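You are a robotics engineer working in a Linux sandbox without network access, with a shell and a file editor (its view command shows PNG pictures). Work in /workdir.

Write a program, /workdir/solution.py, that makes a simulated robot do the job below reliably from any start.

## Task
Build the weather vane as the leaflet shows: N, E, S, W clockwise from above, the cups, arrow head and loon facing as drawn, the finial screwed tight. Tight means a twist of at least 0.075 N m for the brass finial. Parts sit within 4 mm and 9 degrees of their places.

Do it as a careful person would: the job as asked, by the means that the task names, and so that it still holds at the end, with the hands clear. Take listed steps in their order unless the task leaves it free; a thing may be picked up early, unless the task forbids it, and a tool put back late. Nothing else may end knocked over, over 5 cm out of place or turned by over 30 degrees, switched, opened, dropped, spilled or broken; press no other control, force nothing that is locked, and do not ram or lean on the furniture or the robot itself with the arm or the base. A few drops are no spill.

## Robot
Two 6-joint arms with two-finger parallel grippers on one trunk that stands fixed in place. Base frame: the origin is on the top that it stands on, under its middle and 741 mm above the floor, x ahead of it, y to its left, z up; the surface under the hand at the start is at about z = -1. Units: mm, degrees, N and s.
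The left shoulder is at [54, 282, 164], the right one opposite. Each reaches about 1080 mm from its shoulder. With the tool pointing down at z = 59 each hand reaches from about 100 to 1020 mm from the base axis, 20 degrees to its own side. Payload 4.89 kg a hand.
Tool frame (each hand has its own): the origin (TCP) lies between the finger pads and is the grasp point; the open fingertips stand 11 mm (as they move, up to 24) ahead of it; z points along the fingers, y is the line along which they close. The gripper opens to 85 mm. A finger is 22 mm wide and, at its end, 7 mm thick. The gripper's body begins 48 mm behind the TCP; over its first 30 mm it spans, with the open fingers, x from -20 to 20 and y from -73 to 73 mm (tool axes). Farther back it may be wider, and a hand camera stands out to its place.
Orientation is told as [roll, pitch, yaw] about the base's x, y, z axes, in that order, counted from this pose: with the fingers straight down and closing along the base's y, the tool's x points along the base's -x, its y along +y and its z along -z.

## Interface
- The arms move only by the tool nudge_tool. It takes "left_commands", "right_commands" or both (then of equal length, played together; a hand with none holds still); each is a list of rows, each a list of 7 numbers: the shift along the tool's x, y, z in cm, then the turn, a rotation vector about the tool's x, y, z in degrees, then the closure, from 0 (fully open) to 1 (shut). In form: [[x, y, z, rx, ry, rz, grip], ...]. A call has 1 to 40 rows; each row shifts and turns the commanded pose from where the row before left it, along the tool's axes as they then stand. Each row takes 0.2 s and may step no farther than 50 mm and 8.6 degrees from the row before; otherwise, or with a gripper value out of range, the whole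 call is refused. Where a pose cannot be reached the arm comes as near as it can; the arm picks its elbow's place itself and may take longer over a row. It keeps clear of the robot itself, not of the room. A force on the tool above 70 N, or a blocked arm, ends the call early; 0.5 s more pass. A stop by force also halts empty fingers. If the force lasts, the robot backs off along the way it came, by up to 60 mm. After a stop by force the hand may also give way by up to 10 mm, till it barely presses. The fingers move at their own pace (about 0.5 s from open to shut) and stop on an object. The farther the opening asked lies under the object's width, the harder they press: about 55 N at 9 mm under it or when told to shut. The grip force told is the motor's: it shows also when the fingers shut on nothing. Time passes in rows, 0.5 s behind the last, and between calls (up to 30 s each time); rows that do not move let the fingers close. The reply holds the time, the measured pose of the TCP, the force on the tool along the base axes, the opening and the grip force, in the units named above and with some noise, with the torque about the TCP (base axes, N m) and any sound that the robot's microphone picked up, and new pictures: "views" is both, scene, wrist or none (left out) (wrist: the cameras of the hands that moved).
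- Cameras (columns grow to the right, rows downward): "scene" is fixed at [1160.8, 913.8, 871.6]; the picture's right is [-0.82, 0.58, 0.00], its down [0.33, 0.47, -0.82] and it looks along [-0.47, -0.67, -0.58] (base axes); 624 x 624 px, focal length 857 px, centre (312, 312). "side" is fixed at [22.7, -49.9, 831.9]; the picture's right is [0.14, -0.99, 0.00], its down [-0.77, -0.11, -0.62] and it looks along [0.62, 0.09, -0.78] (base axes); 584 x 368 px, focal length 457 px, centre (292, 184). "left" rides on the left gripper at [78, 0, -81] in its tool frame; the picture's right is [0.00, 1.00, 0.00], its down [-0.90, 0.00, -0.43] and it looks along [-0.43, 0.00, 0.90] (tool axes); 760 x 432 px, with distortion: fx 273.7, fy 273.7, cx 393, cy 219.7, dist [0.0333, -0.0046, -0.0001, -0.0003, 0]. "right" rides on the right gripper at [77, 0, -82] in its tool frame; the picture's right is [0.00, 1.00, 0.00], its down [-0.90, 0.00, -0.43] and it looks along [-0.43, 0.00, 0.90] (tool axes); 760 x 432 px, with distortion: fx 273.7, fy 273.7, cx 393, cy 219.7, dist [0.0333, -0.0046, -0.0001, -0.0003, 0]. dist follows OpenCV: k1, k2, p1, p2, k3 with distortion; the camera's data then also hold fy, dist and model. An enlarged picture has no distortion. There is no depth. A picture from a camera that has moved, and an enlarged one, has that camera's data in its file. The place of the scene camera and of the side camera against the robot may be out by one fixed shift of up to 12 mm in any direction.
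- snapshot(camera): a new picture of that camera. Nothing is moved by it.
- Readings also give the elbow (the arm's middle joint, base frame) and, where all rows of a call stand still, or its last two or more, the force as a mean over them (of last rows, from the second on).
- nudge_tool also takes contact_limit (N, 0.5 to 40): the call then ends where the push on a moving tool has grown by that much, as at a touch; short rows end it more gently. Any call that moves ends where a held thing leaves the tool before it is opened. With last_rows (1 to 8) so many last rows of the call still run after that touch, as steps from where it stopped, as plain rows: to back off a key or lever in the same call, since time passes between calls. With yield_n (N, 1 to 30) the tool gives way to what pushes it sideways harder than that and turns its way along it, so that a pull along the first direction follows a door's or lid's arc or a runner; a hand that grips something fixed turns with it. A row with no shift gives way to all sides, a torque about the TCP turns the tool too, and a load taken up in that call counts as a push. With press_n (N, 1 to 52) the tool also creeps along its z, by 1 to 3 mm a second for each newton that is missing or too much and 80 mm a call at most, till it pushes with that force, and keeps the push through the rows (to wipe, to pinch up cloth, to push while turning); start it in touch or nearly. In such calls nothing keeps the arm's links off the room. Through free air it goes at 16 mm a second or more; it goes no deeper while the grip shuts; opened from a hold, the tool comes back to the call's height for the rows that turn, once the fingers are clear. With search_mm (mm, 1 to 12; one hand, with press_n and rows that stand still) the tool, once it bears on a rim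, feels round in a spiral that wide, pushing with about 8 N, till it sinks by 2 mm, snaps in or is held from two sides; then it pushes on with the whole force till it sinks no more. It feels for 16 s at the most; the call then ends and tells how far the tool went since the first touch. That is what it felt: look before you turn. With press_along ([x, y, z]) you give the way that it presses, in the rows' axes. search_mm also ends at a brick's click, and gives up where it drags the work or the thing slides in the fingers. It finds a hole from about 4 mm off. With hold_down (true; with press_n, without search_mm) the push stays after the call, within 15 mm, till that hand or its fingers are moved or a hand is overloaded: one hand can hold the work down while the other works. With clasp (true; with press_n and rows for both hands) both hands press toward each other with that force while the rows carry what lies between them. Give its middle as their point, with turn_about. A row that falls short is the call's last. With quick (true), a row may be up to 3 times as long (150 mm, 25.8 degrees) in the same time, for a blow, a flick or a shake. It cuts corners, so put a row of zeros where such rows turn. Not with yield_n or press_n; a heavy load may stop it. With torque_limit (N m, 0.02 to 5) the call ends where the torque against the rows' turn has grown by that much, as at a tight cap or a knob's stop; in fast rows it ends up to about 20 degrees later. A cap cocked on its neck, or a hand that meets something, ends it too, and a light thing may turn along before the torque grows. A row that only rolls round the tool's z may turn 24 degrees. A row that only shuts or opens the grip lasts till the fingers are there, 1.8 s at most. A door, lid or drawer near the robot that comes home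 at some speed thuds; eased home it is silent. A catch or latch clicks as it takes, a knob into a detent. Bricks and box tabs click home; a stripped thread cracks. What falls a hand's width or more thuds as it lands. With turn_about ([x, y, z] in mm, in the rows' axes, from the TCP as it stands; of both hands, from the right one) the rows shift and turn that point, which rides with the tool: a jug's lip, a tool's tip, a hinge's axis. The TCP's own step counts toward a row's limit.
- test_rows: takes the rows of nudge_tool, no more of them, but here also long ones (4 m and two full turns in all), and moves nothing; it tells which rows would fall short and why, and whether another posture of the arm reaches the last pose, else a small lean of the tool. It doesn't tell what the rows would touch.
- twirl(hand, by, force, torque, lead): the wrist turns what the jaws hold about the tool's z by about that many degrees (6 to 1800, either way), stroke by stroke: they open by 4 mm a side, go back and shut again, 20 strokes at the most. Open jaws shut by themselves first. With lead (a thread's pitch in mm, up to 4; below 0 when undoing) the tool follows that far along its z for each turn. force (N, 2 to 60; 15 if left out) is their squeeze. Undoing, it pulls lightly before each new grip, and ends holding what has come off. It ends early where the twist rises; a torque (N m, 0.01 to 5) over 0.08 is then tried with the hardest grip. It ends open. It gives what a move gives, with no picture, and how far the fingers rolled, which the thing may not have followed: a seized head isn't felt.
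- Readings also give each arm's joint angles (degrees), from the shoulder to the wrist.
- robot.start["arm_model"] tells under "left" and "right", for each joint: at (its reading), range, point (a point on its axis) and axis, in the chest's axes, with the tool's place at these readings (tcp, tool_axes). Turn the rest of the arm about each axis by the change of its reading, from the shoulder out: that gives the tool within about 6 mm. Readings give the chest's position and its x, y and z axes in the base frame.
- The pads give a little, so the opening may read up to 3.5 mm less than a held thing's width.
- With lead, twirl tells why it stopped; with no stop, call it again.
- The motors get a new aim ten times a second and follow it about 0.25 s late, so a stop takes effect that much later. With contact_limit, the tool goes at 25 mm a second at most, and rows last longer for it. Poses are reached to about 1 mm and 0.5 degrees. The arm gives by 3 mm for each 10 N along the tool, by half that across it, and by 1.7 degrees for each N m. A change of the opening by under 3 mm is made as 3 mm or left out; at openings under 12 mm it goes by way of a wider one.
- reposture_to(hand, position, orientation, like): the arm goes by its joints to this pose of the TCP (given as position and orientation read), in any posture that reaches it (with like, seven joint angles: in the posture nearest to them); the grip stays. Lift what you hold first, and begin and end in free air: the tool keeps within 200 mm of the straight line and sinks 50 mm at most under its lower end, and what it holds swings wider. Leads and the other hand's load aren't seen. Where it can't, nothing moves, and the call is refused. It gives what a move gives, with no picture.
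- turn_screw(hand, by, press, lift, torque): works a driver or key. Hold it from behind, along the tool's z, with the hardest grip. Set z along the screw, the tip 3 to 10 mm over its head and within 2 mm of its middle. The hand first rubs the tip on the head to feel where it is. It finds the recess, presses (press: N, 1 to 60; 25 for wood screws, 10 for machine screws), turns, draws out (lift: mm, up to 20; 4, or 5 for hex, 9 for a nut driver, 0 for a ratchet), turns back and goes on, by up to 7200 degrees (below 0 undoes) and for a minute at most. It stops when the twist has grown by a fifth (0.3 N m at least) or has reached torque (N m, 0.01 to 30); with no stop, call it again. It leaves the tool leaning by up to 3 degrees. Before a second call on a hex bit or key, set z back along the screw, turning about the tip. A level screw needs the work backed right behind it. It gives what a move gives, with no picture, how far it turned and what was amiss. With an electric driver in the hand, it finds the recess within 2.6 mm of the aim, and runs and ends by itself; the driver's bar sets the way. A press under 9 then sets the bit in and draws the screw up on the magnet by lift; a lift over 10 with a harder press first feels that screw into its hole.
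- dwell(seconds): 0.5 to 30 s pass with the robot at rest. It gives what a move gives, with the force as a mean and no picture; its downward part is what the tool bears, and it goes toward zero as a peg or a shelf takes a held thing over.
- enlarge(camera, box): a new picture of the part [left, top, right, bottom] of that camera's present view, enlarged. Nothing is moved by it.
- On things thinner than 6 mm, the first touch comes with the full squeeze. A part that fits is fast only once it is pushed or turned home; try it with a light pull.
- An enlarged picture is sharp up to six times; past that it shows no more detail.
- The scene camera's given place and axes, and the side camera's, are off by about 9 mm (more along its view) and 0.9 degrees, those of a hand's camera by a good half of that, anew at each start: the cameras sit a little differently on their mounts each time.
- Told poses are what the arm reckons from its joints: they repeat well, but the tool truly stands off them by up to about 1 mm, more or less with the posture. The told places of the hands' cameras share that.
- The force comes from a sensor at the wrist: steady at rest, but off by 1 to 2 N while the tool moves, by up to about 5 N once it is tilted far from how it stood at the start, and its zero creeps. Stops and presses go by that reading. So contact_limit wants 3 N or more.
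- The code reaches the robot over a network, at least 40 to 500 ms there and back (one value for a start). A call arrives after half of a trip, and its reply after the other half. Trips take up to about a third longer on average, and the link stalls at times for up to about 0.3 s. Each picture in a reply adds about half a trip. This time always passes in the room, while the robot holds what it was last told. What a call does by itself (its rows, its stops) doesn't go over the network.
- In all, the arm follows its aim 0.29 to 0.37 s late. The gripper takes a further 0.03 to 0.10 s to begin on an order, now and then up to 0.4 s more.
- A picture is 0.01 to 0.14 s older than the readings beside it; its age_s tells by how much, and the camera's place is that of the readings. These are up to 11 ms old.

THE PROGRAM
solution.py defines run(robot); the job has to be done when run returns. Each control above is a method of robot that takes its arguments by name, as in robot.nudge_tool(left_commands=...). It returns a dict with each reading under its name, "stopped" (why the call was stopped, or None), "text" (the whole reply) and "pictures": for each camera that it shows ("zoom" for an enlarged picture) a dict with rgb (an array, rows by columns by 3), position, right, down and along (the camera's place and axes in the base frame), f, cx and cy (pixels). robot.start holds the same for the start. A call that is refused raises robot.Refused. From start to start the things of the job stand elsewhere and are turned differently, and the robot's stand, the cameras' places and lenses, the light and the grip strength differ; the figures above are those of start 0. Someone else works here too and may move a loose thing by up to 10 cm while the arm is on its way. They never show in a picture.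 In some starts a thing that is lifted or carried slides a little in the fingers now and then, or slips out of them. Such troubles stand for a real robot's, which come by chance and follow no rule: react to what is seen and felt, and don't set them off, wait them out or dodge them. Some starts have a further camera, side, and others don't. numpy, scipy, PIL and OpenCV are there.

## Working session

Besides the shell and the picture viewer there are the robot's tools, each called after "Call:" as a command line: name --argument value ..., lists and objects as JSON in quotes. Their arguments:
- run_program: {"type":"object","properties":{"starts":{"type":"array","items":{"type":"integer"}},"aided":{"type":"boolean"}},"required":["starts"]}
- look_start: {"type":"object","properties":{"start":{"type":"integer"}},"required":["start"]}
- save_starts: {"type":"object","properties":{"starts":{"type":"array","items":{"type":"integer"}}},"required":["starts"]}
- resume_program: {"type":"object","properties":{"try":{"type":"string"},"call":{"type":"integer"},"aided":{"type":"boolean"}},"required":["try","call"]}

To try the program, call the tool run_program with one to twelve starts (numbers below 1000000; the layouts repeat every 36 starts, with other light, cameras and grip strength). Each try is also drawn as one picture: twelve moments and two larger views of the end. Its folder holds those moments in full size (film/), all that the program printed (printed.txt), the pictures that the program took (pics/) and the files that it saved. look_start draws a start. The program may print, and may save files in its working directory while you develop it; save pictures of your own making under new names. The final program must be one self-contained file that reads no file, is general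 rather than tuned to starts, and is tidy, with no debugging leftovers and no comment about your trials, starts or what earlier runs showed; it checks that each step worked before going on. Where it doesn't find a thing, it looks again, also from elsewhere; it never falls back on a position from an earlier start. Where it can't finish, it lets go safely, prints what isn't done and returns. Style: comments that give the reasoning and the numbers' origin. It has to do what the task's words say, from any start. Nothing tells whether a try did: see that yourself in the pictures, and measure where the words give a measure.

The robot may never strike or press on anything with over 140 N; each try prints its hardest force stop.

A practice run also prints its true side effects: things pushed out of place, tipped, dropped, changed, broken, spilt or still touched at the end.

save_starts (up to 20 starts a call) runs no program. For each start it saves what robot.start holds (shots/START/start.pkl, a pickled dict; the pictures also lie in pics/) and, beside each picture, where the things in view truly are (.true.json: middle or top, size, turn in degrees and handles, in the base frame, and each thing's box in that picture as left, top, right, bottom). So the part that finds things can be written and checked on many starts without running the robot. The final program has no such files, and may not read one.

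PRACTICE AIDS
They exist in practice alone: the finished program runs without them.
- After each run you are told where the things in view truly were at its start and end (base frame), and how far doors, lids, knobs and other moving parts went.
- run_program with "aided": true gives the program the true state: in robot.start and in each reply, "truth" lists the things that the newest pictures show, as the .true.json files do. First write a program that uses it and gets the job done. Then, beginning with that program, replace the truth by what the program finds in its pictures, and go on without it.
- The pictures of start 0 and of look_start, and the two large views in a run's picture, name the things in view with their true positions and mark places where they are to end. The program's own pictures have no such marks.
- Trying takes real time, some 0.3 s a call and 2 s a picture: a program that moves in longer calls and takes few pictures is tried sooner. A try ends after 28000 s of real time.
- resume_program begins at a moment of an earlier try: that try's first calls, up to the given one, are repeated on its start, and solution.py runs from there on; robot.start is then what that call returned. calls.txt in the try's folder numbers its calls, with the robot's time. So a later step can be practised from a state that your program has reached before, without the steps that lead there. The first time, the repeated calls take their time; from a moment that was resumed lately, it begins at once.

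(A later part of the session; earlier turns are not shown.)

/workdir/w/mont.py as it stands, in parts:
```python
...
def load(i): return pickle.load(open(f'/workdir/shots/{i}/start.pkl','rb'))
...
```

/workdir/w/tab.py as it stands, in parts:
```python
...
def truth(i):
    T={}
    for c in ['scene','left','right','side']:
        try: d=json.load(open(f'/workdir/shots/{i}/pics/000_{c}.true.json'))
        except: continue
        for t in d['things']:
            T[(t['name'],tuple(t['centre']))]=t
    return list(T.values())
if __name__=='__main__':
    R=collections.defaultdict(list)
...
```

Call:
run_program --starts '[2]' --aided true

```text
start 2: the program ran to its end; ended at 1 s after 4 calls; force stops 0; side effects: none; picture: runs/003_start2/film.png
truly, at the start (base frame, mm): weather vane foot middle [445.0, -131.0, 120.0], turned 76.0 degrees; copper rain skirt middle [517.0, -442.0, 16.0], turned 76.0 degrees; large copper ball middle [539.0, -356.0, 25.0], turned 76.0 degrees; compass cross middle [359.0, -311.0, 13.0], turned 121.0 degrees; mast sleeve middle [451.0, -405.0, 31.0], turned 76.0 degrees; cup rotor middle [456.0, 79.0, 17.0], turned 76.0 degrees; small copper ball middle [559.0, 42.0, 19.0], turned 76.0 degrees; brass thrust ring middle [581.0, 128.0, 18.0], turned 76.0 degrees; vane bar middle [597.0, -169.0, 17.0], turned 76.0 degrees; north letter middle [352.0, -496.0, 34.0], turned 76.0 degrees; east letter middle [504.0, -534.0, 34.0], turned 76.0 degrees; south letter middle [428.0, -515.0, 34.0], turned 76.0 degrees; west letter middle [276.0, -477.0, 34.0], turned 76.0 degrees; wind cup middle [465.0, 258.0, 34.0], turned 76.0 degrees; wind cup middle [536.0, 240.0, 34.0], turned 76.0 degrees; wind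 cup middle [607.0, 222.0, 34.0], turned 76.0 degrees
truly, at the end (base frame, mm): weather vane foot middle [445.0, -131.0, 120.0], turned 76.0 degrees; copper rain skirt middle [517.0, -442.0, 16.0], turned 76.0 degrees; large copper ball middle [539.0, -356.0, 25.0], turned 76.0 degrees; compass cross middle [359.0, -311.0, 13.0], turned 121.0 degrees; mast sleeve middle [451.0, -405.0, 31.0], turned 76.0 degrees; cup rotor middle [456.0, 79.0, 17.0], turned 76.0 degrees; small copper ball middle [559.0, 42.0, 19.0], turned 76.0 degrees; brass thrust ring middle [581.0, 128.0, 18.0], turned 76.0 degrees; vane bar middle [597.0, -169.0, 17.0], turned 76.0 degrees; north letter middle [352.0, -496.0, 34.0], turned 76.0 degrees; east letter middle [504.0, -534.0, 34.0], turned 76.0 degrees; south letter middle [428.0, -515.0, 34.0], turned 76.0 degrees; west letter middle [276.0, -477.0, 34.0], turned 76.0 degrees; wind cup middle [465.0, 258.0, 34.0], turned 76.0 degrees; wind cup middle [536.0, 240.0, 34.0], turned 76.0 degrees; wind cup middle [607.0, 222.0, 34.0], turned 76.0 degrees
 array([-3.e-04,  1.e+00, -0.e+00]), 'down': array([9.032e-01, 3.000e-04, 4.291e-01]), 'along': array([ 4.291e-01,  1.000e-04, -9.032e-01]), 'f': 600.2, 'cx': 364.8, 'cy': 367.7, 'age_s': 0.027, 'rgb': (434, 760, 3)}
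taken
dict_keys(['stopped', 'text', 'taken', 'truth', 'pictures'])
[{'name': 'weather vane foot', 'centre': [445.0, -131.0, 120.0], 'size': [127.0, 127.0, 228.0], 'yaw': 76.0, 'tilt': 0, 'foot_top_z': [6.0, 234.0]}, {'name': 'copper rain skirt', 'centre': [517.0, -442.0, 16.0], 'size': [55.0, 55.0, 20.0], 'yaw': 76.0, 'tilt': 0, 'foot_top_z': [6.0, 26.0]}, {'name': 'large copper ball', 'centre': [539.0, -356.0, 25.0], 'size': [47.0, 47.0, 37.0], 'yaw': 76.0, 'tilt': 0, 'foot_top_z': [6.0, 43.0]}, {'name': 'compass cross', 'centre': [359.0, -311.0, 13.0], 'size': [174.0, 174.0, 14.0], 'yaw': 121.0, 'tilt': 0, 'foot_top_z': [6.0, 20.0]}, {'name': 'mast sleeve', 'centre': [451.0, -405.0, 31.0], 'size': [22.0, 22.0, 49.0], 'yaw': 76.0, 'tilt': 0, 'foot_top_z': [6.0, 55.0]}, {'name': 'cup rotor', 'centre': [456.0, 79.0, 17.0], 'size': [126.0, 109.0, 22.0], 'yaw': 76.0, 'tilt': 0, 'foot_top_z': [6.0, 28.0]}, {'name': 'small copper ball', 'centre': [559.0, 42.0, 19.0], 'size': [31.0, 31.0, 25.0], 'yaw': 76.0, 'tilt': 0, 'foot_top_z': [6.0, 32.0]}, {'name': 'brass thrust ring', 'centre': [581.0, 128.0, 18.0], 'size': [22.0, 22.0, 8.0], 'yaw': 76.0, 'tilt': 0, 'foot_top_z': [14.0, 22.0]}, {'name': 'vane bar', 'centre': [597.0, -169.0, 17.0], 'size': [194.0, 23.0, 22.0], 'yaw': 76.0, 'tilt': 0, 'foot_top_z': [6.0, 28.0]}, {'name': 'north letter', 'centre': [352.0, -496.0, 34.0], 'size': [29.0, 16.0, 52.0], 'yaw': 76.0, 'tilt': 0, 'foot_top_z': [8.0, 59.0]}, {'name': 'east letter', 'centre': [504.0, -534.0, 34.0], 'size': [29.0, 16.0, 52.0], 'yaw': 76.0, 'tilt': 0, 'foot_top_z': [8.0, 59.0]}, {'name': 'south letter', 'centre': [428.0, -515.0, 34.0], 'size': [29.0, 16.0, 52.0], 'yaw': 76.0, 'tilt': 0, 'foot_top_z': [8.0, 59.0]}, {'name': 'west letter', 'centre': [276.0, -477.0, 34.0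], 'size': [33.0, 16.0, 52.0], 'yaw': 76.0, 'tilt': 0, 'foot_top_z': [8.0, 59.0]}, {'name': 'wind cup', 'centre': [465.0, 258.0, 34.0], 'size': [33.0, 20.0, 52.0], 'yaw': 76.0, 'tilt': 0, 'foot_top_z': [8.0, 60.0]}, {'name': 'wind cup', 'centre': [536.0, 240.0, 34.0], 'size': [33.0, 20.0, 52.0], 'yaw': 76.0, 'tilt': 0, 'foot_top_z': [8.0, 60.0]}, {'name': 'wind cup', 'centre': [607.0, 222.0, 34.0], 'size': [33.0, 20.0, 52.0], 'yaw': 76.0, 'tilt': 0, 'foot_top_z': [8.0, 60.0]}]
```

```bash
cd /workdir; ls -R runs/003_start2; cut -c1-600 runs/003_start2/printed.txt | head -20; cat runs/003_start2/calls.txt
```

```text
runs/003_start2:
calls.txt
film
film.png
pics
printed.txt
solution.py

runs/003_start2/film:
00_0s.png
01_0s.png
02_0s.png
03_0s.png
04_0s.png
05_0s.png
06_1s.png
07_1s.png
08_1s.png
09_1s.png
10_1s.png
11_1s.png

runs/003_start2/pics:
000_left.json
000_left.png
000_right.json
000_right.png
000_scene.json
000_scene.png
000_side.json
000_side.png
001_zoom.json
001_zoom.png
002_zoom.json
002_zoom.png
003_zoom.json
003_zoom.png
004_left.json
004_left.png
['Refused', 'start']
2.31 times; it has an f, cx and cy of its own
{'position': array([1470.7,  422.4,  781.3]), 'right': array([-0.5015,  0.8651,  0.    ]), 'down': array([ 0.4299,  0.2492, -0.8678]), 'along': array([-0.7508, -0.4352, -0.497 ]), 'f': 1875.4, 'cx': -97.1, 'cy': 420.6, 'age_s': 0.085, 'rgb': (624, 624, 3)}
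4.37 times; it has an f, cx and cy of its own
{'position': array([482.4, -38.2, 387.8]), 'right': array([-4.e-04,  1.e+00, -1.e-04]), 'down': array([9.033e-01, 4.000e-04, 4.290e-01]), 'along': array([ 4.290e-01,  1.000e-04, -9.033e-01]), 'f': 1196.6, 'cx': 436.5, 'cy': 520.0, 'age_s': 0.024, 'rgb': (434, 760, 3)}
2.19 times; it has an f, cx and cy of its own
{'position': array([482.5, -38.1, 387.8]), 'right': array([-3.e-04,  1.e+00, -0.e+00]), 'down': array([9.032e-01, 3.000e-04, 4.291e-01]), 'along': array([ 4.291e-01,  1.000e-04, -9.032e-01]), 'f': 600.2, 'cx': 364.8, 'cy': 367.7, 'age_s': 0.027, 'rgb': (434, 760, 3)}
taken
dict_keys(['stopped', 'text', 'taken', 'truth', 'pictures'])
[{'name': 'weather vane foot', 'centre': [445.0, -131.0, 120.0], 'size': [127.0, 127.0, 228.0], 'yaw': 76.0, 'tilt': 0, 'foot_top_z': [6.0, 234.0]}, {'name': 'copper rain skirt', 'centre': [517.0, -442.0, 16.0], 'size': [55.0, 55.0, 20.0], 'yaw': 76.0, 'tilt': 0, 'foot_top_z': [6.0, 26.0]}, {'name': 'large copper ball', 'centre': [539.0, -356.0, 25.0], 'size': [47.0, 47.0, 37.0], 'yaw': 76.0, 'tilt': 0, 'foot_top_z': [6.0, 43.0]}, {'name': 'compass cross', 'centre': [359.0, -311.0, 13.0], 'size': [174.0, 174.0, 14.0], 'yaw': 121.0, 'tilt': 0, 'foot_top_z': [6.0, 20.0]}, {'name': 'mast sleeve',
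1 0.1 s enlarge
2 0.3 s enlarge
3 0.5 s enlarge
4 0.6 s snapshot
```

View /workdir/runs/003_start2/pics/001_zoom.png

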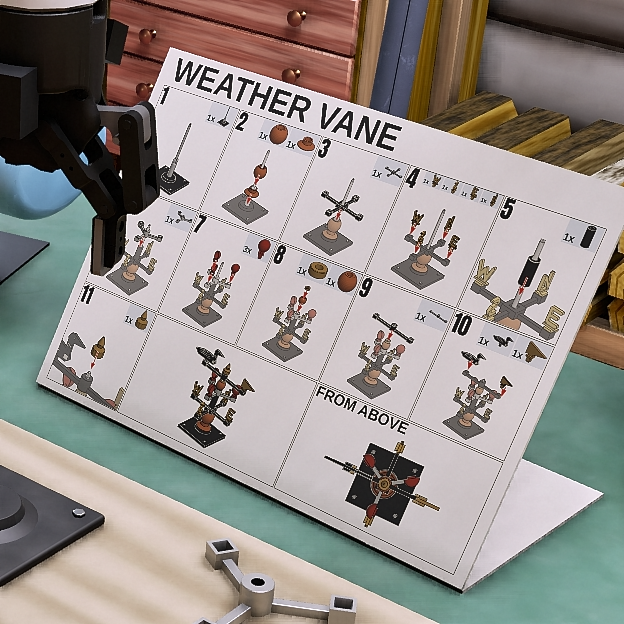

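View /workdir/runs/003_start2/film.png

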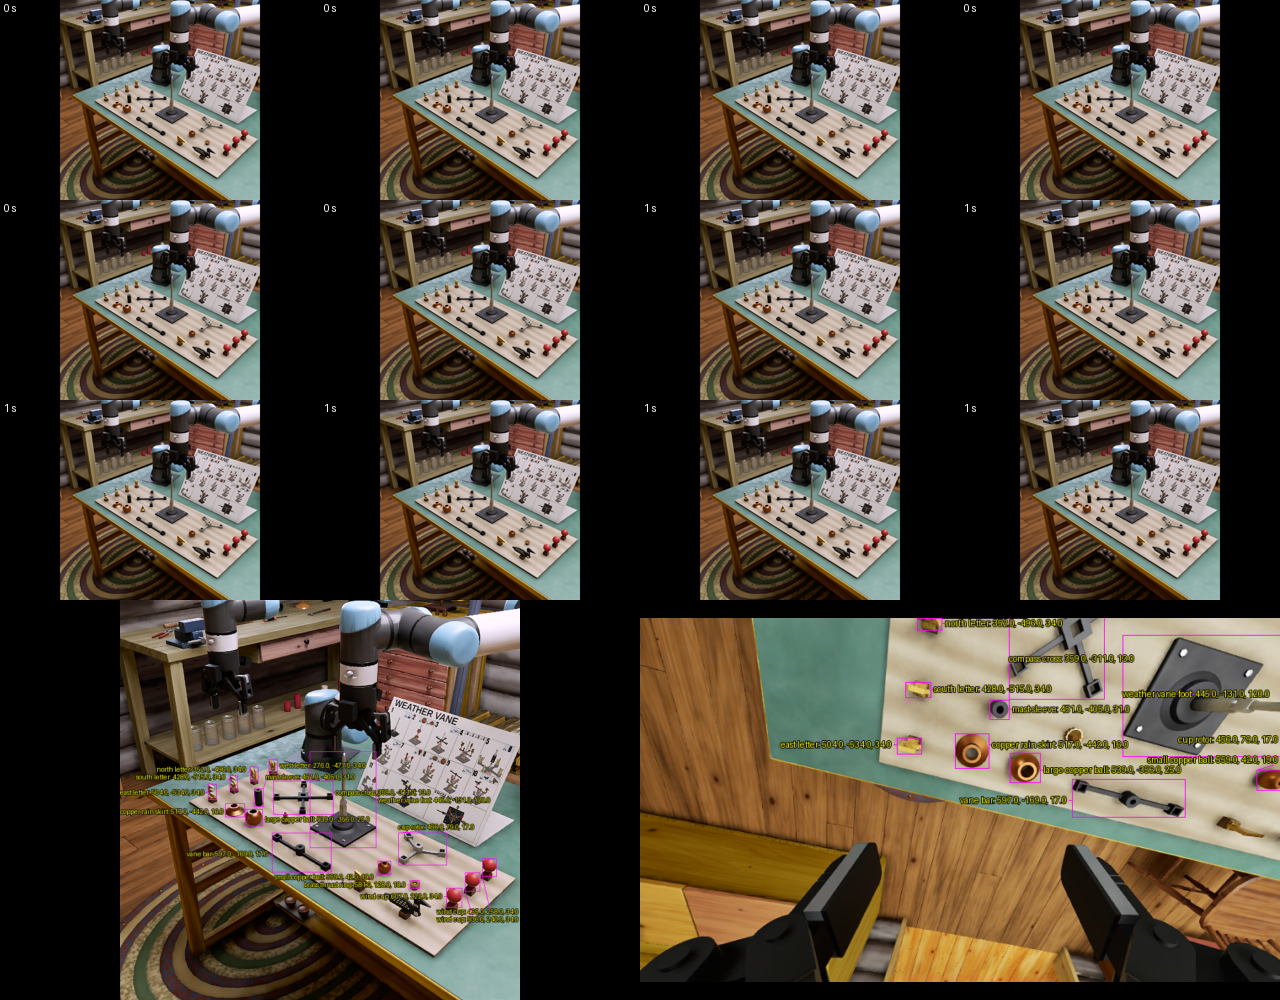

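View /workdir/runs/003_start2/pics/003_zoom.png

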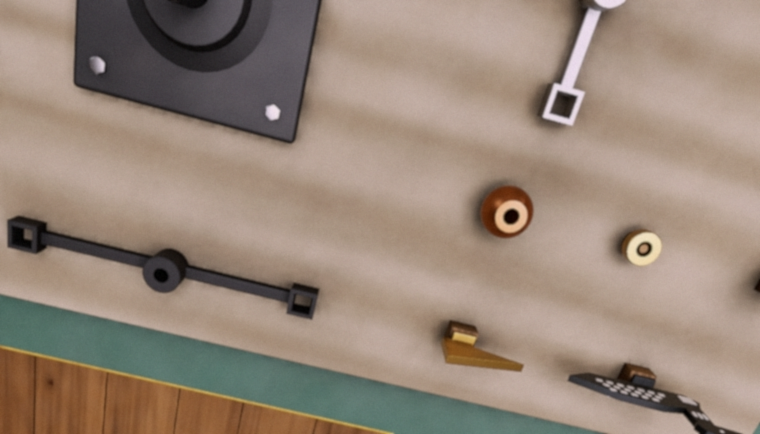

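```bash
cd /workdir; cat > solution.py <<'E'
import numpy as np, cv2
def run(robot):
    up=[[0,0,-4,0,0,0,0]]*4+[[0,4,0,0,0,0,0]]*6
    r=robot.nudge_tool(left_commands=up)
    print(r['text'])
    for y in (150,225,300):
        for x in (385,460,520):
            r=robot.enlarge(camera='scene', box=[x,y,x+104,y+104])
E
cat > w/rect.py <<'E'
import cv2, json, numpy as np, glob, sys
d=sys.argv[1]
ref=json.load(open('/workdir/runs/003_start2/pics/001_zoom.json'))
K=lambda j: np.array([[j['f'],0,j['cx']],[0,j['f'],j['cy']],[0,0,1]])
src=np.float32([[170,47],[645,188],[463,592],[36,383]])
W,H=2000,1440
Hm=cv2.getPerspectiveTransform(src,np.float32([[0,0],[W,0],[W,H],[0,H]]))
out=np.zeros((H,W,3),np.uint8)
for f in sorted(glob.glob(d+'/pics/*zoom.png')):
    j=json.load(open(f[:-3]+'json')); im=cv2.imread(f)
    M=Hm@K(ref)@np.linalg.inv(K(j))
    w=cv2.warpPerspective(im,M,(W,H),flags=cv2.INTER_CUBIC); m=cv2.warpPerspective(np.full(im.shape[:2],255,np.uint8),M,(W,H))
    m=cv2.erode(m,np.ones((9,9)))
    out[m==255]=w[m==255]
cv2.imwrite('/workdir/w/leaflet.png',out)
E
```

```text
(no output)
```

Call:
run_program --starts '[2]'

```text
start 2: the program ran to its end; ended at 4 s after 10 calls; force stops 0; side effects: none; picture: runs/004_start2/film.png
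truly, at the start (base frame, mm): weather vane foot middle [445.0, -131.0, 120.0], turned 76.0 degrees; copper rain skirt middle [517.0, -442.0, 16.0], turned 76.0 degrees; large copper ball middle [539.0, -356.0, 25.0], turned 76.0 degrees; compass cross middle [359.0, -311.0, 13.0], turned 121.0 degrees; mast sleeve middle [451.0, -405.0, 31.0], turned 76.0 degrees; cup rotor middle [456.0, 79.0, 17.0], turned 76.0 degrees; small copper ball middle [559.0, 42.0, 19.0], turned 76.0 degrees; brass thrust ring middle [581.0, 128.0, 18.0], turned 76.0 degrees; vane bar middle [597.0, -169.0, 17.0], turned 76.0 degrees; north letter middle [352.0, -496.0, 34.0], turned 76.0 degrees; east letter middle [504.0, -534.0, 34.0], turned 76.0 degrees; south letter middle [428.0, -515.0, 34.0], turned 76.0 degrees; west letter middle [276.0, -477.0, 34.0], turned 76.0 degrees; wind cup middle [465.0, 258.0, 34.0], turned 76.0 degrees; wind cup middle [536.0, 240.0, 34.0], turned 76.0 degrees; wind cup middle [607.0, 222.0, 34.0], turned 76.0 degrees
truly, at the end (base frame, mm): weather vane foot middle [445.0, -131.0, 120.0], turned 76.0 degrees; copper rain skirt middle [517.0, -442.0, 16.0], turned 76.0 degrees; large copper ball middle [539.0, -356.0, 25.0], turned 76.0 degrees; compass cross middle [359.0, -311.0, 13.0], turned 121.0 degrees; mast sleeve middle [451.0, -405.0, 31.0], turned 76.0 degrees; cup rotor middle [456.0, 79.0, 17.0], turned 76.0 degrees; small copper ball middle [559.0, 42.0, 19.0], turned 76.0 degrees; brass thrust ring middle [581.0, 128.0, 18.0], turned 76.0 degrees; vane bar middle [597.0, -169.0, 17.0], turned 76.0 degrees; north letter middle [352.0, -496.0, 34.0], turned 76.0 degrees; east letter middle [504.0, -534.0, 34.0], turned 76.0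 degrees; south letter middle [428.0, -515.0, 34.0], turned 76.0 degrees; west letter middle [276.0, -477.0, 34.0], turned 76.0 degrees; wind cup middle [465.0, 258.0, 34.0], turned 76.0 degrees; wind cup middle [536.0, 240.0, 34.0], turned 76.0 degrees; wind cup middle [607.0, 222.0, 34.0], turned 76.0 degrees
time_s: 2.8
left_position: [559.7, 201.2, 466.3]
left_orientation: [-0.2, 0.0, 0.0]
left_ft_force: [-0.1, -0.2, -0.1]
left_torque: [0.04, -0.03, 0.02]
left_finger_gap: 85.1
left_grasp_force: 0.2
left_joint angles: [9.3, 7.6, 0.0, 64.1, 71.7, 89.8, 9.3]
left_elbow: [114.0, 404.0, 585.0]
right_position: [498.8, -441.5, 310.9]
right_orientation: [0.0, -0.1, 0.0]
right_ft_force: [0.1, -0.6, 0.3]
right_torque: [0.1, 0.01, -0.01]
right_finger_gap: 85.1
right_grasp_force: 0.0
right_joint angles: [-20.6, -9.9, 0.0, 104.2, 94.4, 90.0, -20.5]
right_elbow: [-6.1, -388.0, 583.0]
left joints allow a turn about the tool's z of: [180.0, -160.0]
chest position: [-0.2, -0.1, 164.0]
chest axes: [[1.0, 0.0001, 0.0], [-0.0001, 1.0, 0.0], [0.0, 0.0, 1.0]]
```

```bash
cd /workdir; python3 w/rect.py runs/004_start2
```

```text
(no output)
```

View /workdir/w/leaflet.png

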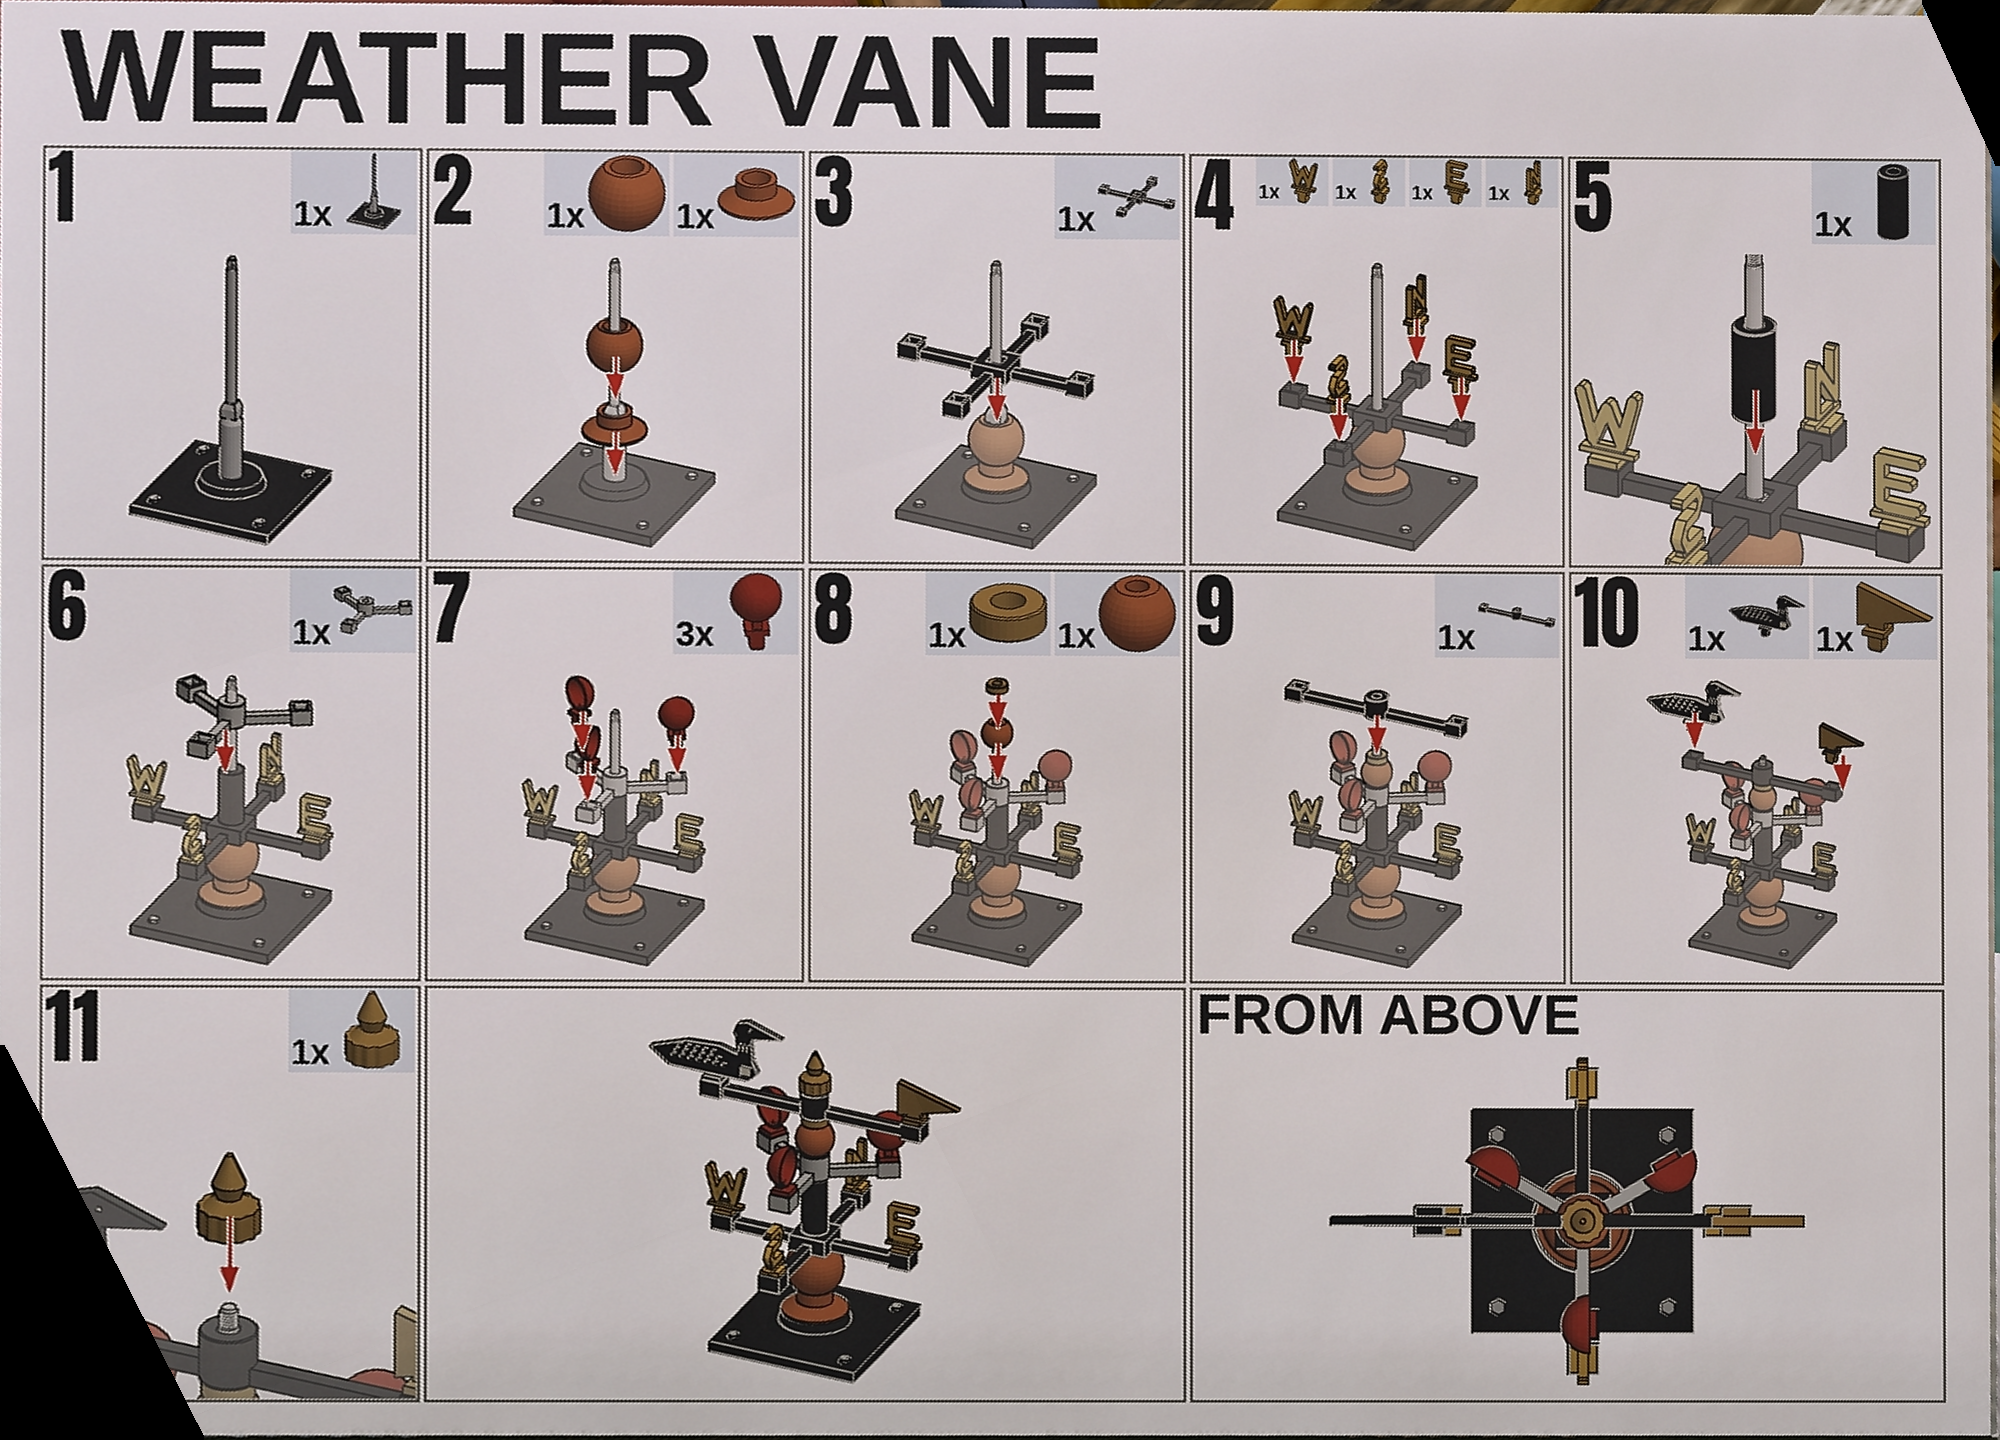

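```bash
cd /workdir
cat > w/lib0.py <<'E'
import numpy as np, cv2, json, pickle
from scipy.spatial.transform import Rotation as Rot
R0=np.diag([-1.,1,-1])
def rpy(o): return Rot.from_euler('xyz',o,degrees=True).as_matrix()@R0
def tool(yaw,tilt=0):
    # tilt>0: camera side goes up (fingers swing towards the camera side)
    return Rot.from_euler('z',yaw,degrees=True).as_matrix()@Rot.from_euler('y',tilt,degrees=True).as_matrix()@R0
class Arm:
    def __init__(s,robot,side):
        s.robot=robot; s.side=side; s.r=robot.start; s.grip=0.
        s.p=np.array(s.r[side+'_position']); s.R=rpy(s.r[side+'_orientation'])
    def sync(s):
        s.p=np.array(s.r[s.side+'_position']); s.R=rpy(s.r[s.side+'_orientation'])
    def go(s,p,R=None,step=35,astep=7,**kw):
        p=np.array(p,float); R=s.R if R is None else R
        rv=Rot.from_matrix(s.R.T@R).as_rotvec()
        n=int(max(1,np.ceil(np.linalg.norm(p-s.p)/step),np.ceil(np.degrees(np.linalg.norm(rv))/astep)))
        rows=[]; Rc=s.R.copy()
        for i in range(n):
            rows.append([*(Rc.T@(p-s.p)/n/10),*np.degrees(rv/n),s.grip]); Rc=Rc@Rot.from_rotvec(rv/n).as_matrix()
        for k in range(0,n,40):
            s.r=s.robot.nudge_tool(**{s.side+'_commands':[list(map(float,x)) for x in rows[k:k+40]]},**kw)
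            if s.r['stopped']: print('STOP',s.r['stopped']); s.sync(); return s.r
        s.p=p; s.R=R
        e=np.array(s.r[s.side+'_position'])-p; ea=np.degrees(Rot.from_matrix(rpy(s.r[s.side+'_orientation'])@R.T).as_rotvec())
        print(s.side,'at',p.round(1),'err',e.round(2),ea.round(2),'t',s.r['time_s'],s.r[s.side+'_joint angles'])
        if np.linalg.norm(e)>3: print(s.r['text']); s.sync()
        return s.r
    def setgrip(s,gap):
        s.grip=float(np.clip(1-gap/85,0,1))
        s.r=s.robot.nudge_tool(**{s.side+'_commands':[[0,0,0,0,0,0,s.grip]]}); return s.r
def proj(c,P):
    d=np.array(P,float)-c['position']; z=d@c['along']
    return np.array([c['cx']+c['f']*(d@c['right'])/z,c['cy']+c['f']*(d@c['down'])/z]),z
CAM=np.array([78,0,-81.]); ALONG=np.array([-0.43,0,0.903]); RIGHT=np.array([0,1.,0]); DOWN=np.array([-0.903,0,-0.43])
def camof(a): return dict(position=a.p+a.R@CAM,along=a.R@ALONG,right=a.R@RIGHT,down=a.R@DOWN,f=273.7,cx=393,cy=219.7)
def zoom(a,P,half,name=None,cam=None):
    c=cam or camof(a); uv,z=proj(c,P); h=half*c['f']/z; w=h*(760/432 if cam is None else 1)
    box=[int(uv[0]-w),int(uv[1]-h),int(uv[0]+w),int(uv[1]+h)]
    W,H=(760,432) if cam is None else cam['rgb'].shape[1::-1]
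    box=[max(0,box[0]),max(0,box[1]),min(W,box[2]),min(H,box[3])]
    r=a.robot.enlarge(camera=a.side if cam is None else cam['name'],box=box)
    pic=r['pictures']['zoom']
    if name:
        pic=dict(pic); pic['tcp']=np.array(a.r[a.side+'_position']); pic['R']=rpy(a.r[a.side+'_orientation']); pic['side']=a.side
        pickle.dump(pic,open(name+'.pkl','wb'))
    return pic
E
cat w/lib0.py > solution.py; cat >> solution.py <<'E'
def run(robot):
    T=robot.start['truth']; f=T[0]; s=f['size'][2]/225; a=np.radians(f['yaw']-90); z0=f['foot_top_z'][0]; y0=f['yaw']-90
    B=lambda u,v,z: np.array([f['centre'][0]+s*(u*np.cos(a)-v*np.sin(a)),f['centre'][1]+s*(u*np.sin(a)+v*np.cos(a)),z0+z])
    L=Arm(robot,'left'); Rr=Arm(robot,'right')
    sc=dict(robot.start['pictures']['scene']); sc['name']='scene'
    zoom(L,L.p+[0,0,80],140,'grip_scene',sc)
    def view(A,P,yaw,tilt,d,half,name,lift=20):
        R=tool(y0+yaw,tilt)
        dirn=R@(ALONG-0.35*DOWN); dirn/=np.linalg.norm(dirn)
        p=P-dirn*d-R@CAM
        A.go(p,R); zoom(A,P,half,name)
    # top views (camera looks nearly straight down), right side
    for nm,u,v,z,half in [('W',-76,-370,30,32),('N',0,-370,30,32),('S',77,-370,30,32),('E',155,-370,30,32),('skirt',145,-278,10,35),('ball',145,-192,20,35),('sleeve',73,-259,30,32),('finial',72,-125,15,32)]:
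        view(Rr,B(u,v,z),0,0,230,half,'top_'+nm)
    view(Rr,B(-38,-192,10),0,0,260,90,'top_cross')
    zoom(Rr,B(-38,-192,10),32,'top_crosshub')
    Rr.go([560,-350,330],tool(0))
    for nm,u,v,z,half in [('cup1',-76,375,30,32),('cup3',72,375,30,32),('loon',150,310,30,50),('arrow',150,185,30,35),('ring',67,279,12,30),('sball',67,193,15,30)]:
        view(L,B(u,v,z),0,0,230,half,'top_'+nm)
    view(L,B(-30,201,10),0,0,260,75,'top_rotor')
    zoom(L,B(-30,201,10),32,'top_rotorhub')
    L.go(L.p+[0,0,130])
    view(L,B(0,0,225),0,0,170,22,'top_mast')
    zoom(L,B(0,0,0),80,'top_foot')
    L.go(L.p+[150,0,0])
    view(L,B(154,0,10),0,0,240,60,'top_bar')
E
```

```text
(no output)
```

Call:
run_program --starts '[18]' --aided true

```text
start 18: the program ran to its end; ended at 36 s after 43 calls; force stops 0; side effects: none; picture: runs/005_start18/film.png
truly, at the start (base frame, mm): weather vane foot middle [502.0, 61.0, 117.0], turned 90.0 degrees; copper rain skirt middle [645.0, -219.0, 15.0], turned 90.0 degrees; large copper ball middle [645.0, -133.0, 24.0], turned 90.0 degrees; compass cross middle [463.0, -132.0, 12.0], turned 135.0 degrees; mast sleeve middle [573.0, -200.0, 29.0], turned 90.0 degrees; cup rotor middle [463.0, 263.0, 16.0], turned 90.0 degrees; small copper ball middle [570.0, 253.0, 18.0], turned 90.0 degrees; brass thrust ring middle [571.0, 339.0, 17.0], turned 90.0 degrees; vane bar middle [656.0, 60.0, 16.0], turned 90.0 degrees; north letter middle [500.0, -310.0, 32.0], turned 90.0 degrees; east letter middle [654.0, -311.0, 32.0], turned 90.0 degrees; south letter middle [577.0, -310.0, 32.0], turned 90.0 degrees; west letter middle [423.0, -309.0, 32.0], turned 90.0 degrees; wind cup middle [429.0, 436.0, 32.0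], turned 90.0 degrees; wind cup middle [501.0, 436.0, 32.0], turned 90.0 degrees; wind cup middle [574.0, 435.0, 32.0], turned 90.0 degrees
truly, at the end (base frame, mm): weather vane foot middle [502.0, 61.0, 117.0], turned 90.0 degrees; copper rain skirt middle [645.0, -219.0, 15.0], turned 90.0 degrees; large copper ball middle [645.0, -133.0, 24.0], turned 90.0 degrees; compass cross middle [463.0, -132.0, 12.0], turned 135.0 degrees; mast sleeve middle [573.0, -200.0, 29.0], turned 90.0 degrees; cup rotor middle [463.0, 263.0, 16.0], turned 90.0 degrees; small copper ball middle [570.0, 253.0, 18.0], turned 90.0 degrees; brass thrust ring middle [571.0, 339.0, 17.0], turned 90.0 degrees; vane bar middle [656.0, 60.0, 16.0], turned 90.0 degrees; north letter middle [500.0, -310.0, 32.0], turned 90.0 degrees; east letter middle [654.0, -311.0, 32.0], turned 90.0 degrees; south letter middle [577.0, -310.0, 32.0], turned 90.0 degrees; west letter middle [423.0, -309.0, 32.0], turned 90.0 degrees; wind cup middle [429.0, 436.0, 32.0], turned 90.0 degrees; wind cup middle [501.0, 436.0, 32.0], turned 90.0 degrees; wind cup middle [574.0, 435.0, 32.0], turned 90.0 degrees
right at [ 479.6 -307.4  182.7] err [-0.2   0.36  0.23] [ 0.1 -0.1  0. ] t 2.2 [-2.9, -5.9, 0.0, 120.3, 114.5, 89.9, -3.0]
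right at [ 555.3 -307.4  182.7] err [0.53 0.56 0.33] [-0.   0.1  0.1] t 3.7 [-2.4, 4.6, 0.0, 109.8, 114.4, 90.0, -2.4]
right at [ 631.9 -307.4  182.7] err [0.18 0.26 0.43] [0.  0.1 0. ] t 5.1 [-2.1, 14.4, 0.0, 98.1, 112.4, 90.0, -2.2]
right at [ 709.6 -307.4  182.7] err [0.12 0.76 0.53] [0.  0.1 0. ] t 6.6 [-1.8, 24.3, 0.0, 84.4, 108.6, 90.0, -1.9]
right at [ 699.6 -215.8  162.7] err [0.48 0.86 0.23] [-0.1  0.   0. ] t 8.0 [6.3, 26.8, 0.0, 83.8, 110.7, 90.1, 6.3]
right at [ 699.6 -130.1  172.7] err [-0.12  0.35 -0.07] [-0.1  0.   0. ] t 9.5 [13.4, 30.4, 0.0, 76.8, 107.2, 90.1, 13.4]
right at [ 627.9 -196.8  182.7] err [-0.24 -0.35  0.33] [ 0.1 -0.1  0. ] t 11.1 [8.7, 17.8, 0.0, 93.7, 111.6, 89.9, 8.7]
right at [626.9 -63.4 167.7] err [ 0.05  0.64 -0.27] [-0.2  0.   0. ] t 12.7 [20.7, 26.4, 0.0, 83.7, 110.0, 90.1, 20.7]
right at [ 514.2 -130.1  192.5] err [0.29 0.25 0.11] [ 0.2 -0.2  0. ] t 14.3 [18.1, 8.0, 0.0, 104.6, 112.9, 89.9, 18.1]
right at [ 560. -350.  330.] err [-0.5 -0.3  0.1] [0.2 0.  0. ] t 16.9 [-7.5, -0.8, 0.0, 93.2, 92.5, 89.8, -7.6]
left at [479.6 434.3 182.7] err [-0.4   0.47 -0.07] [-0.2  0.1  0. ] t 19.0 [-20.7, -8.1, 0.0, 122.2, 113.9, 89.8, -20.7]
left at [626.9 434.3 182.7] err [ 0.05  0.17 -0.47] [0.  0.3 0. ] t 20.9 [-15.1, 12.5, 0.0, 100.7, 112.9, 90.0, -15.1]
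left at [704.6 369.6 182.7] err [ 0.3   0.08 -0.27] [0.  0.2 0. ] t 22.5 [-7.5, 22.7, 0.0, 86.9, 109.4, 90.0, -7.5]
left at [704.6 245.2 182.7] err [ 0.4  -0.28 -0.87] [ 0.1  0.2 -0. ] t 24.3 [3.6, 25.6, 0.0, 82.8, 108.1, 90.0, 3.7]
left at [622.  338.8 164.7] err [-0.57  0.34 -0.27] [-0.2  0.   0. ] t 25.9 [-5.5, 13.4, 0.0, 102.5, 115.9, 89.8, -5.5]
left at [622.  253.1 167.7] err [-0.17 -0.24 -0.87] [ 0.1  0.1 -0. ] t 27.4 [3.4, 15.7, 0.0, 99.0, 114.6, 90.1, 3.4]
left at [522.2 261.1 192.5] err [-0.87  0.39 -0.09] [ 0.  -0.1  0.1] t 28.8 [3.0, 1.2, 0.0, 112.1, 113.3, 90.0, 3.1]
left at [522.2 261.1 322.5] err [-0.67  0.29  0.11] [0.  0.1 0. ] t 30.6 [3.0, -3.0, 0.0, 96.4, 93.4, 90.0, 3.1]
left at [561.7  61.  318. ] err [-0.22  0.1   0.19] [ 0.2  0.2 -0. ] t 32.5 [23.1, 15.2, 0.0, 76.8, 91.7, 90.1, 23.1]
left at [711.7  61.  318. ] err [0.28 0.4  0.19] [0.  0.2 0. ] t 34.5 [18.4, 35.0, 0.0, 47.9, 82.7, 90.0, 18.5]
left at [707.5  61.  172.6] err [ 0.09 -0.4  -0.21] [0.  0.1 0. ] t 36.2 [18.6, 35.7, 0.0, 68.2, 103.8, 90.0, 18.6]
```

```bash
cd /workdir; ls runs/005_start18 runs/005_start18/pics | tr '\n' ' '; cat > w/sheet.py <<'E'
import sys, pickle, cv2, numpy as np
def sheet(ims,cols,out,w=None):
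    H=max(i.shape[0] for i in ims); W=max(i.shape[1] for i in ims)
    ims=[cv2.copyMakeBorder(i,0,H-i.shape[0],0,W-i.shape[1],0) for i in ims]
    while len(ims)%cols: ims.append(np.zeros_like(ims[0]))
    M=np.vstack([np.hstack(ims[r:r+cols]) for r in range(0,len(ims),cols)])
    if w and M.shape[1]>w: M=cv2.resize(M,None,fx=w/M.shape[1],fy=w/M.shape[1],interpolation=cv2.INTER_AREA)
    cv2.imwrite(out,M)
if __name__=='__main__':
    d=sys.argv[1]; cols=int(sys.argv[2]); crop=int(sys.argv[3]); ims=[]
    for n in sys.argv[4:]:
        im=pickle.load(open(f'{d}/{n}.pkl','rb'))['rgb'][:,:,::-1].copy()
        if crop: im=im[:,crop:-crop].copy()
        cv2.putText(im,n,(5,20),0,0.6,(255,0,255),2); ims.append(im)
    sheet(ims,cols,'/workdir/w/o.png',1900)
E
python3 w/sheet.py runs/005_start18 4 150 top_W top_N top_S top_E top_skirt top_ball top_sleeve top_finial top_cross top_crosshub top_cup1 top_cup3
```

```text
runs/005_start18: calls.txt film film.png grip_scene.pkl pics printed.txt solution.py top_E.pkl top_N.pkl top_S.pkl top_W.pkl top_arrow.pkl top_ball.pkl top_bar.pkl top_cross.pkl top_crosshub.pkl top_cup1.pkl top_cup3.pkl top_finial.pkl top_foot.pkl top_loon.pkl top_mast.pkl top_ring.pkl top_rotor.pkl top_rotorhub.pkl top_sball.pkl top_skirt.pkl top_sleeve.pkl  runs/005_start18/pics: 000_left.json 000_left.png 000_right.json 000_right.png 000_scene.json 000_scene.png 000_side.json 000_side.png 001_zoom.json 001_zoom.png 003_zoom.json 003_zoom.png 005_zoom.json 005_zoom.png 008_zoom.json 008_zoom.png 010_zoom.json 010_zoom.png 012_zoom.json 012_zoom.png 014_zoom.json 014_zoom.png 017_zoom.json 017_zoom.png 019_zoom.json 019_zoom.png 021_zoom.json 021_zoom.png 022_zoom.json 022_zoom.png 026_zoom.json 026_zoom.png 028_zoom.json 028_zoom.png 031_zoom.json 031_zoom.png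 033_zoom.json 033_zoom.png 035_zoom.json 035_zoom.png 037_zoom.json 037_zoom.png 040_zoom.json 040_zoom.png 041_zoom.json 041_zoom.png 044_zoom.json 044_zoom.png 045_zoom.json 045_zoom.png 049_zoom.json 049_zoom.png 
```

View /workdir/w/o.png

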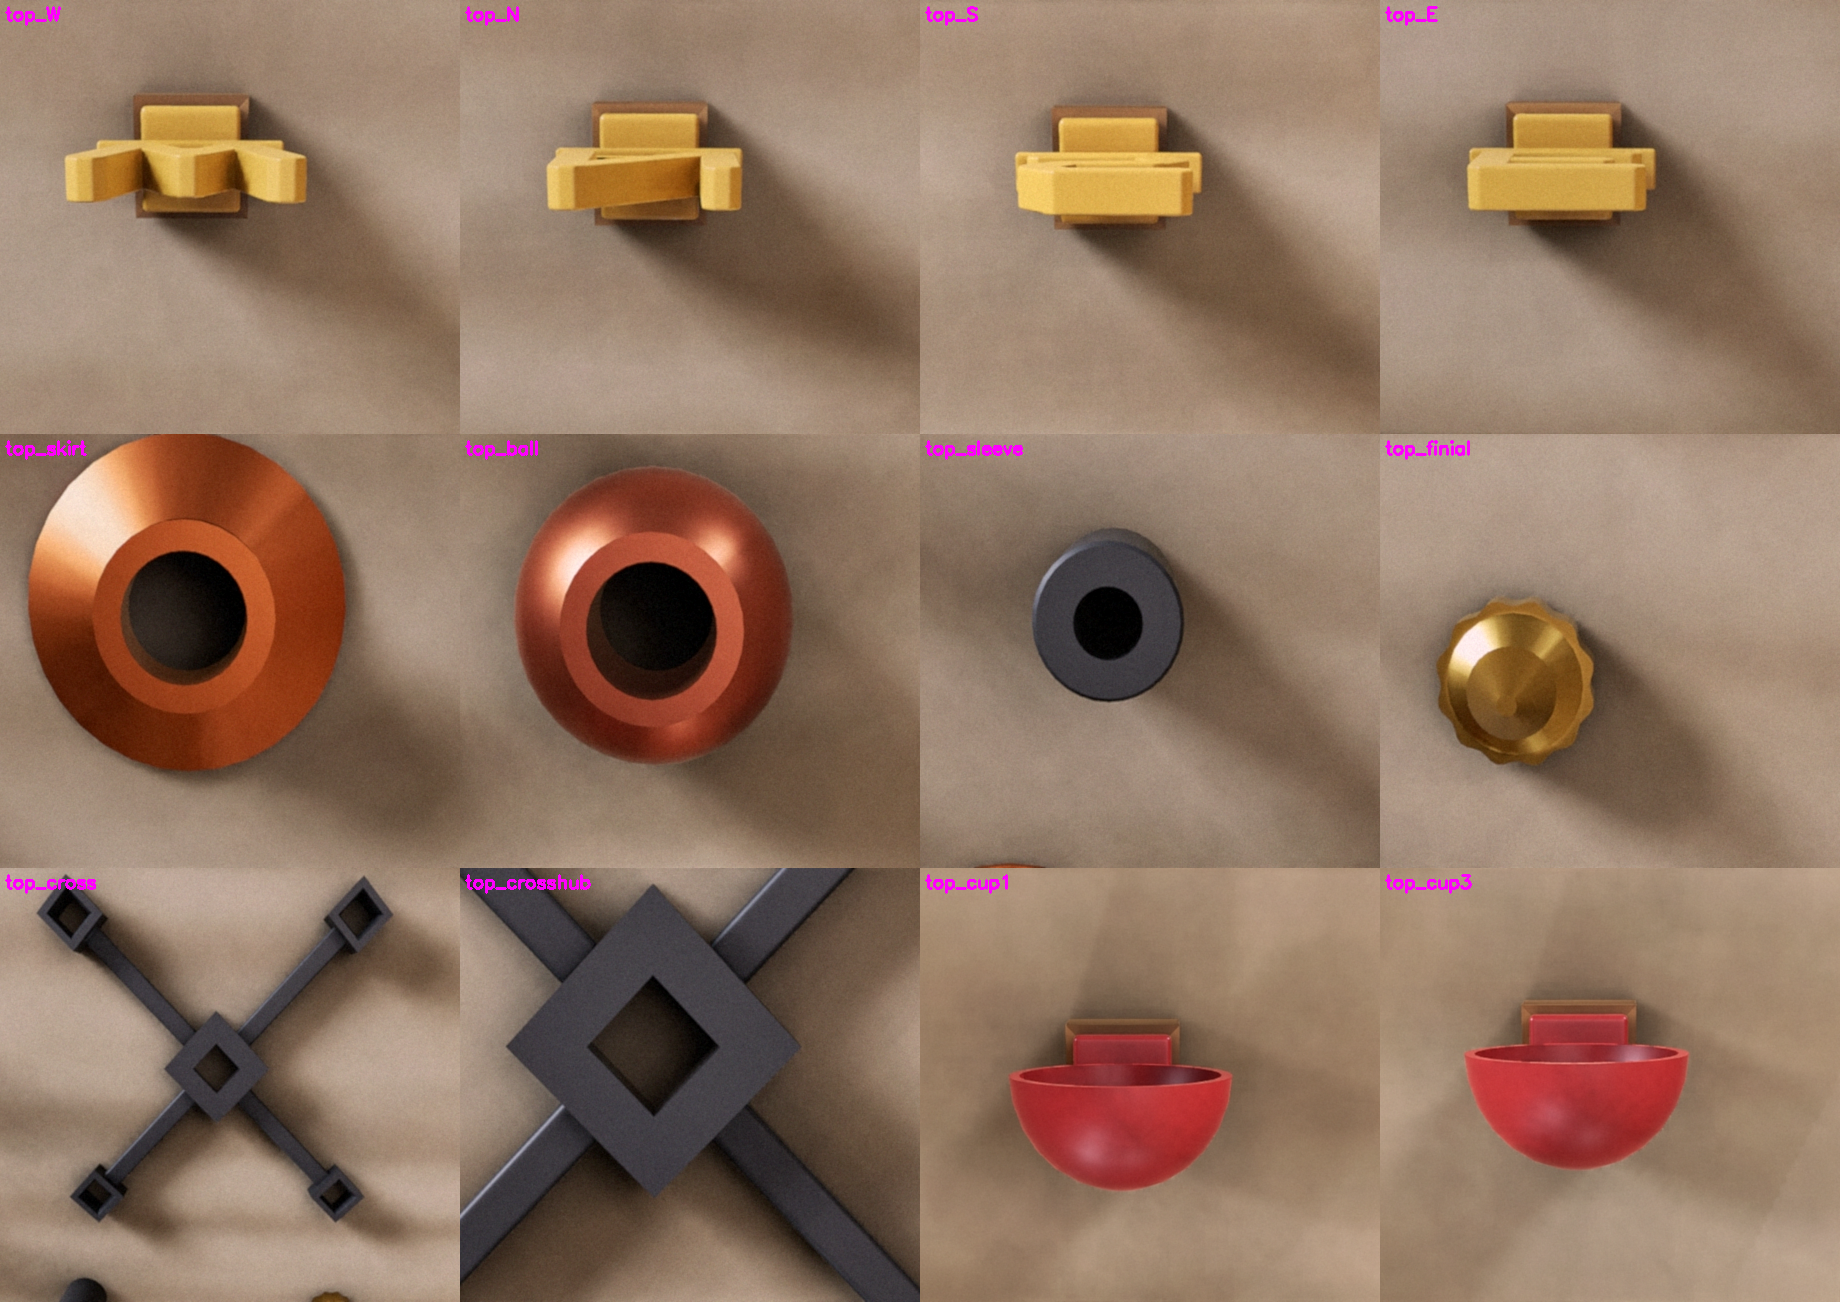

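```bash
cd /workdir; python3 w/sheet.py runs/005_start18 3 60 top_loon top_arrow top_ring top_sball top_rotor top_rotorhub top_mast top_foot top_bar; cp runs/005_start18/pics/001_zoom.png w/g.png
```

```text
(no output)
```

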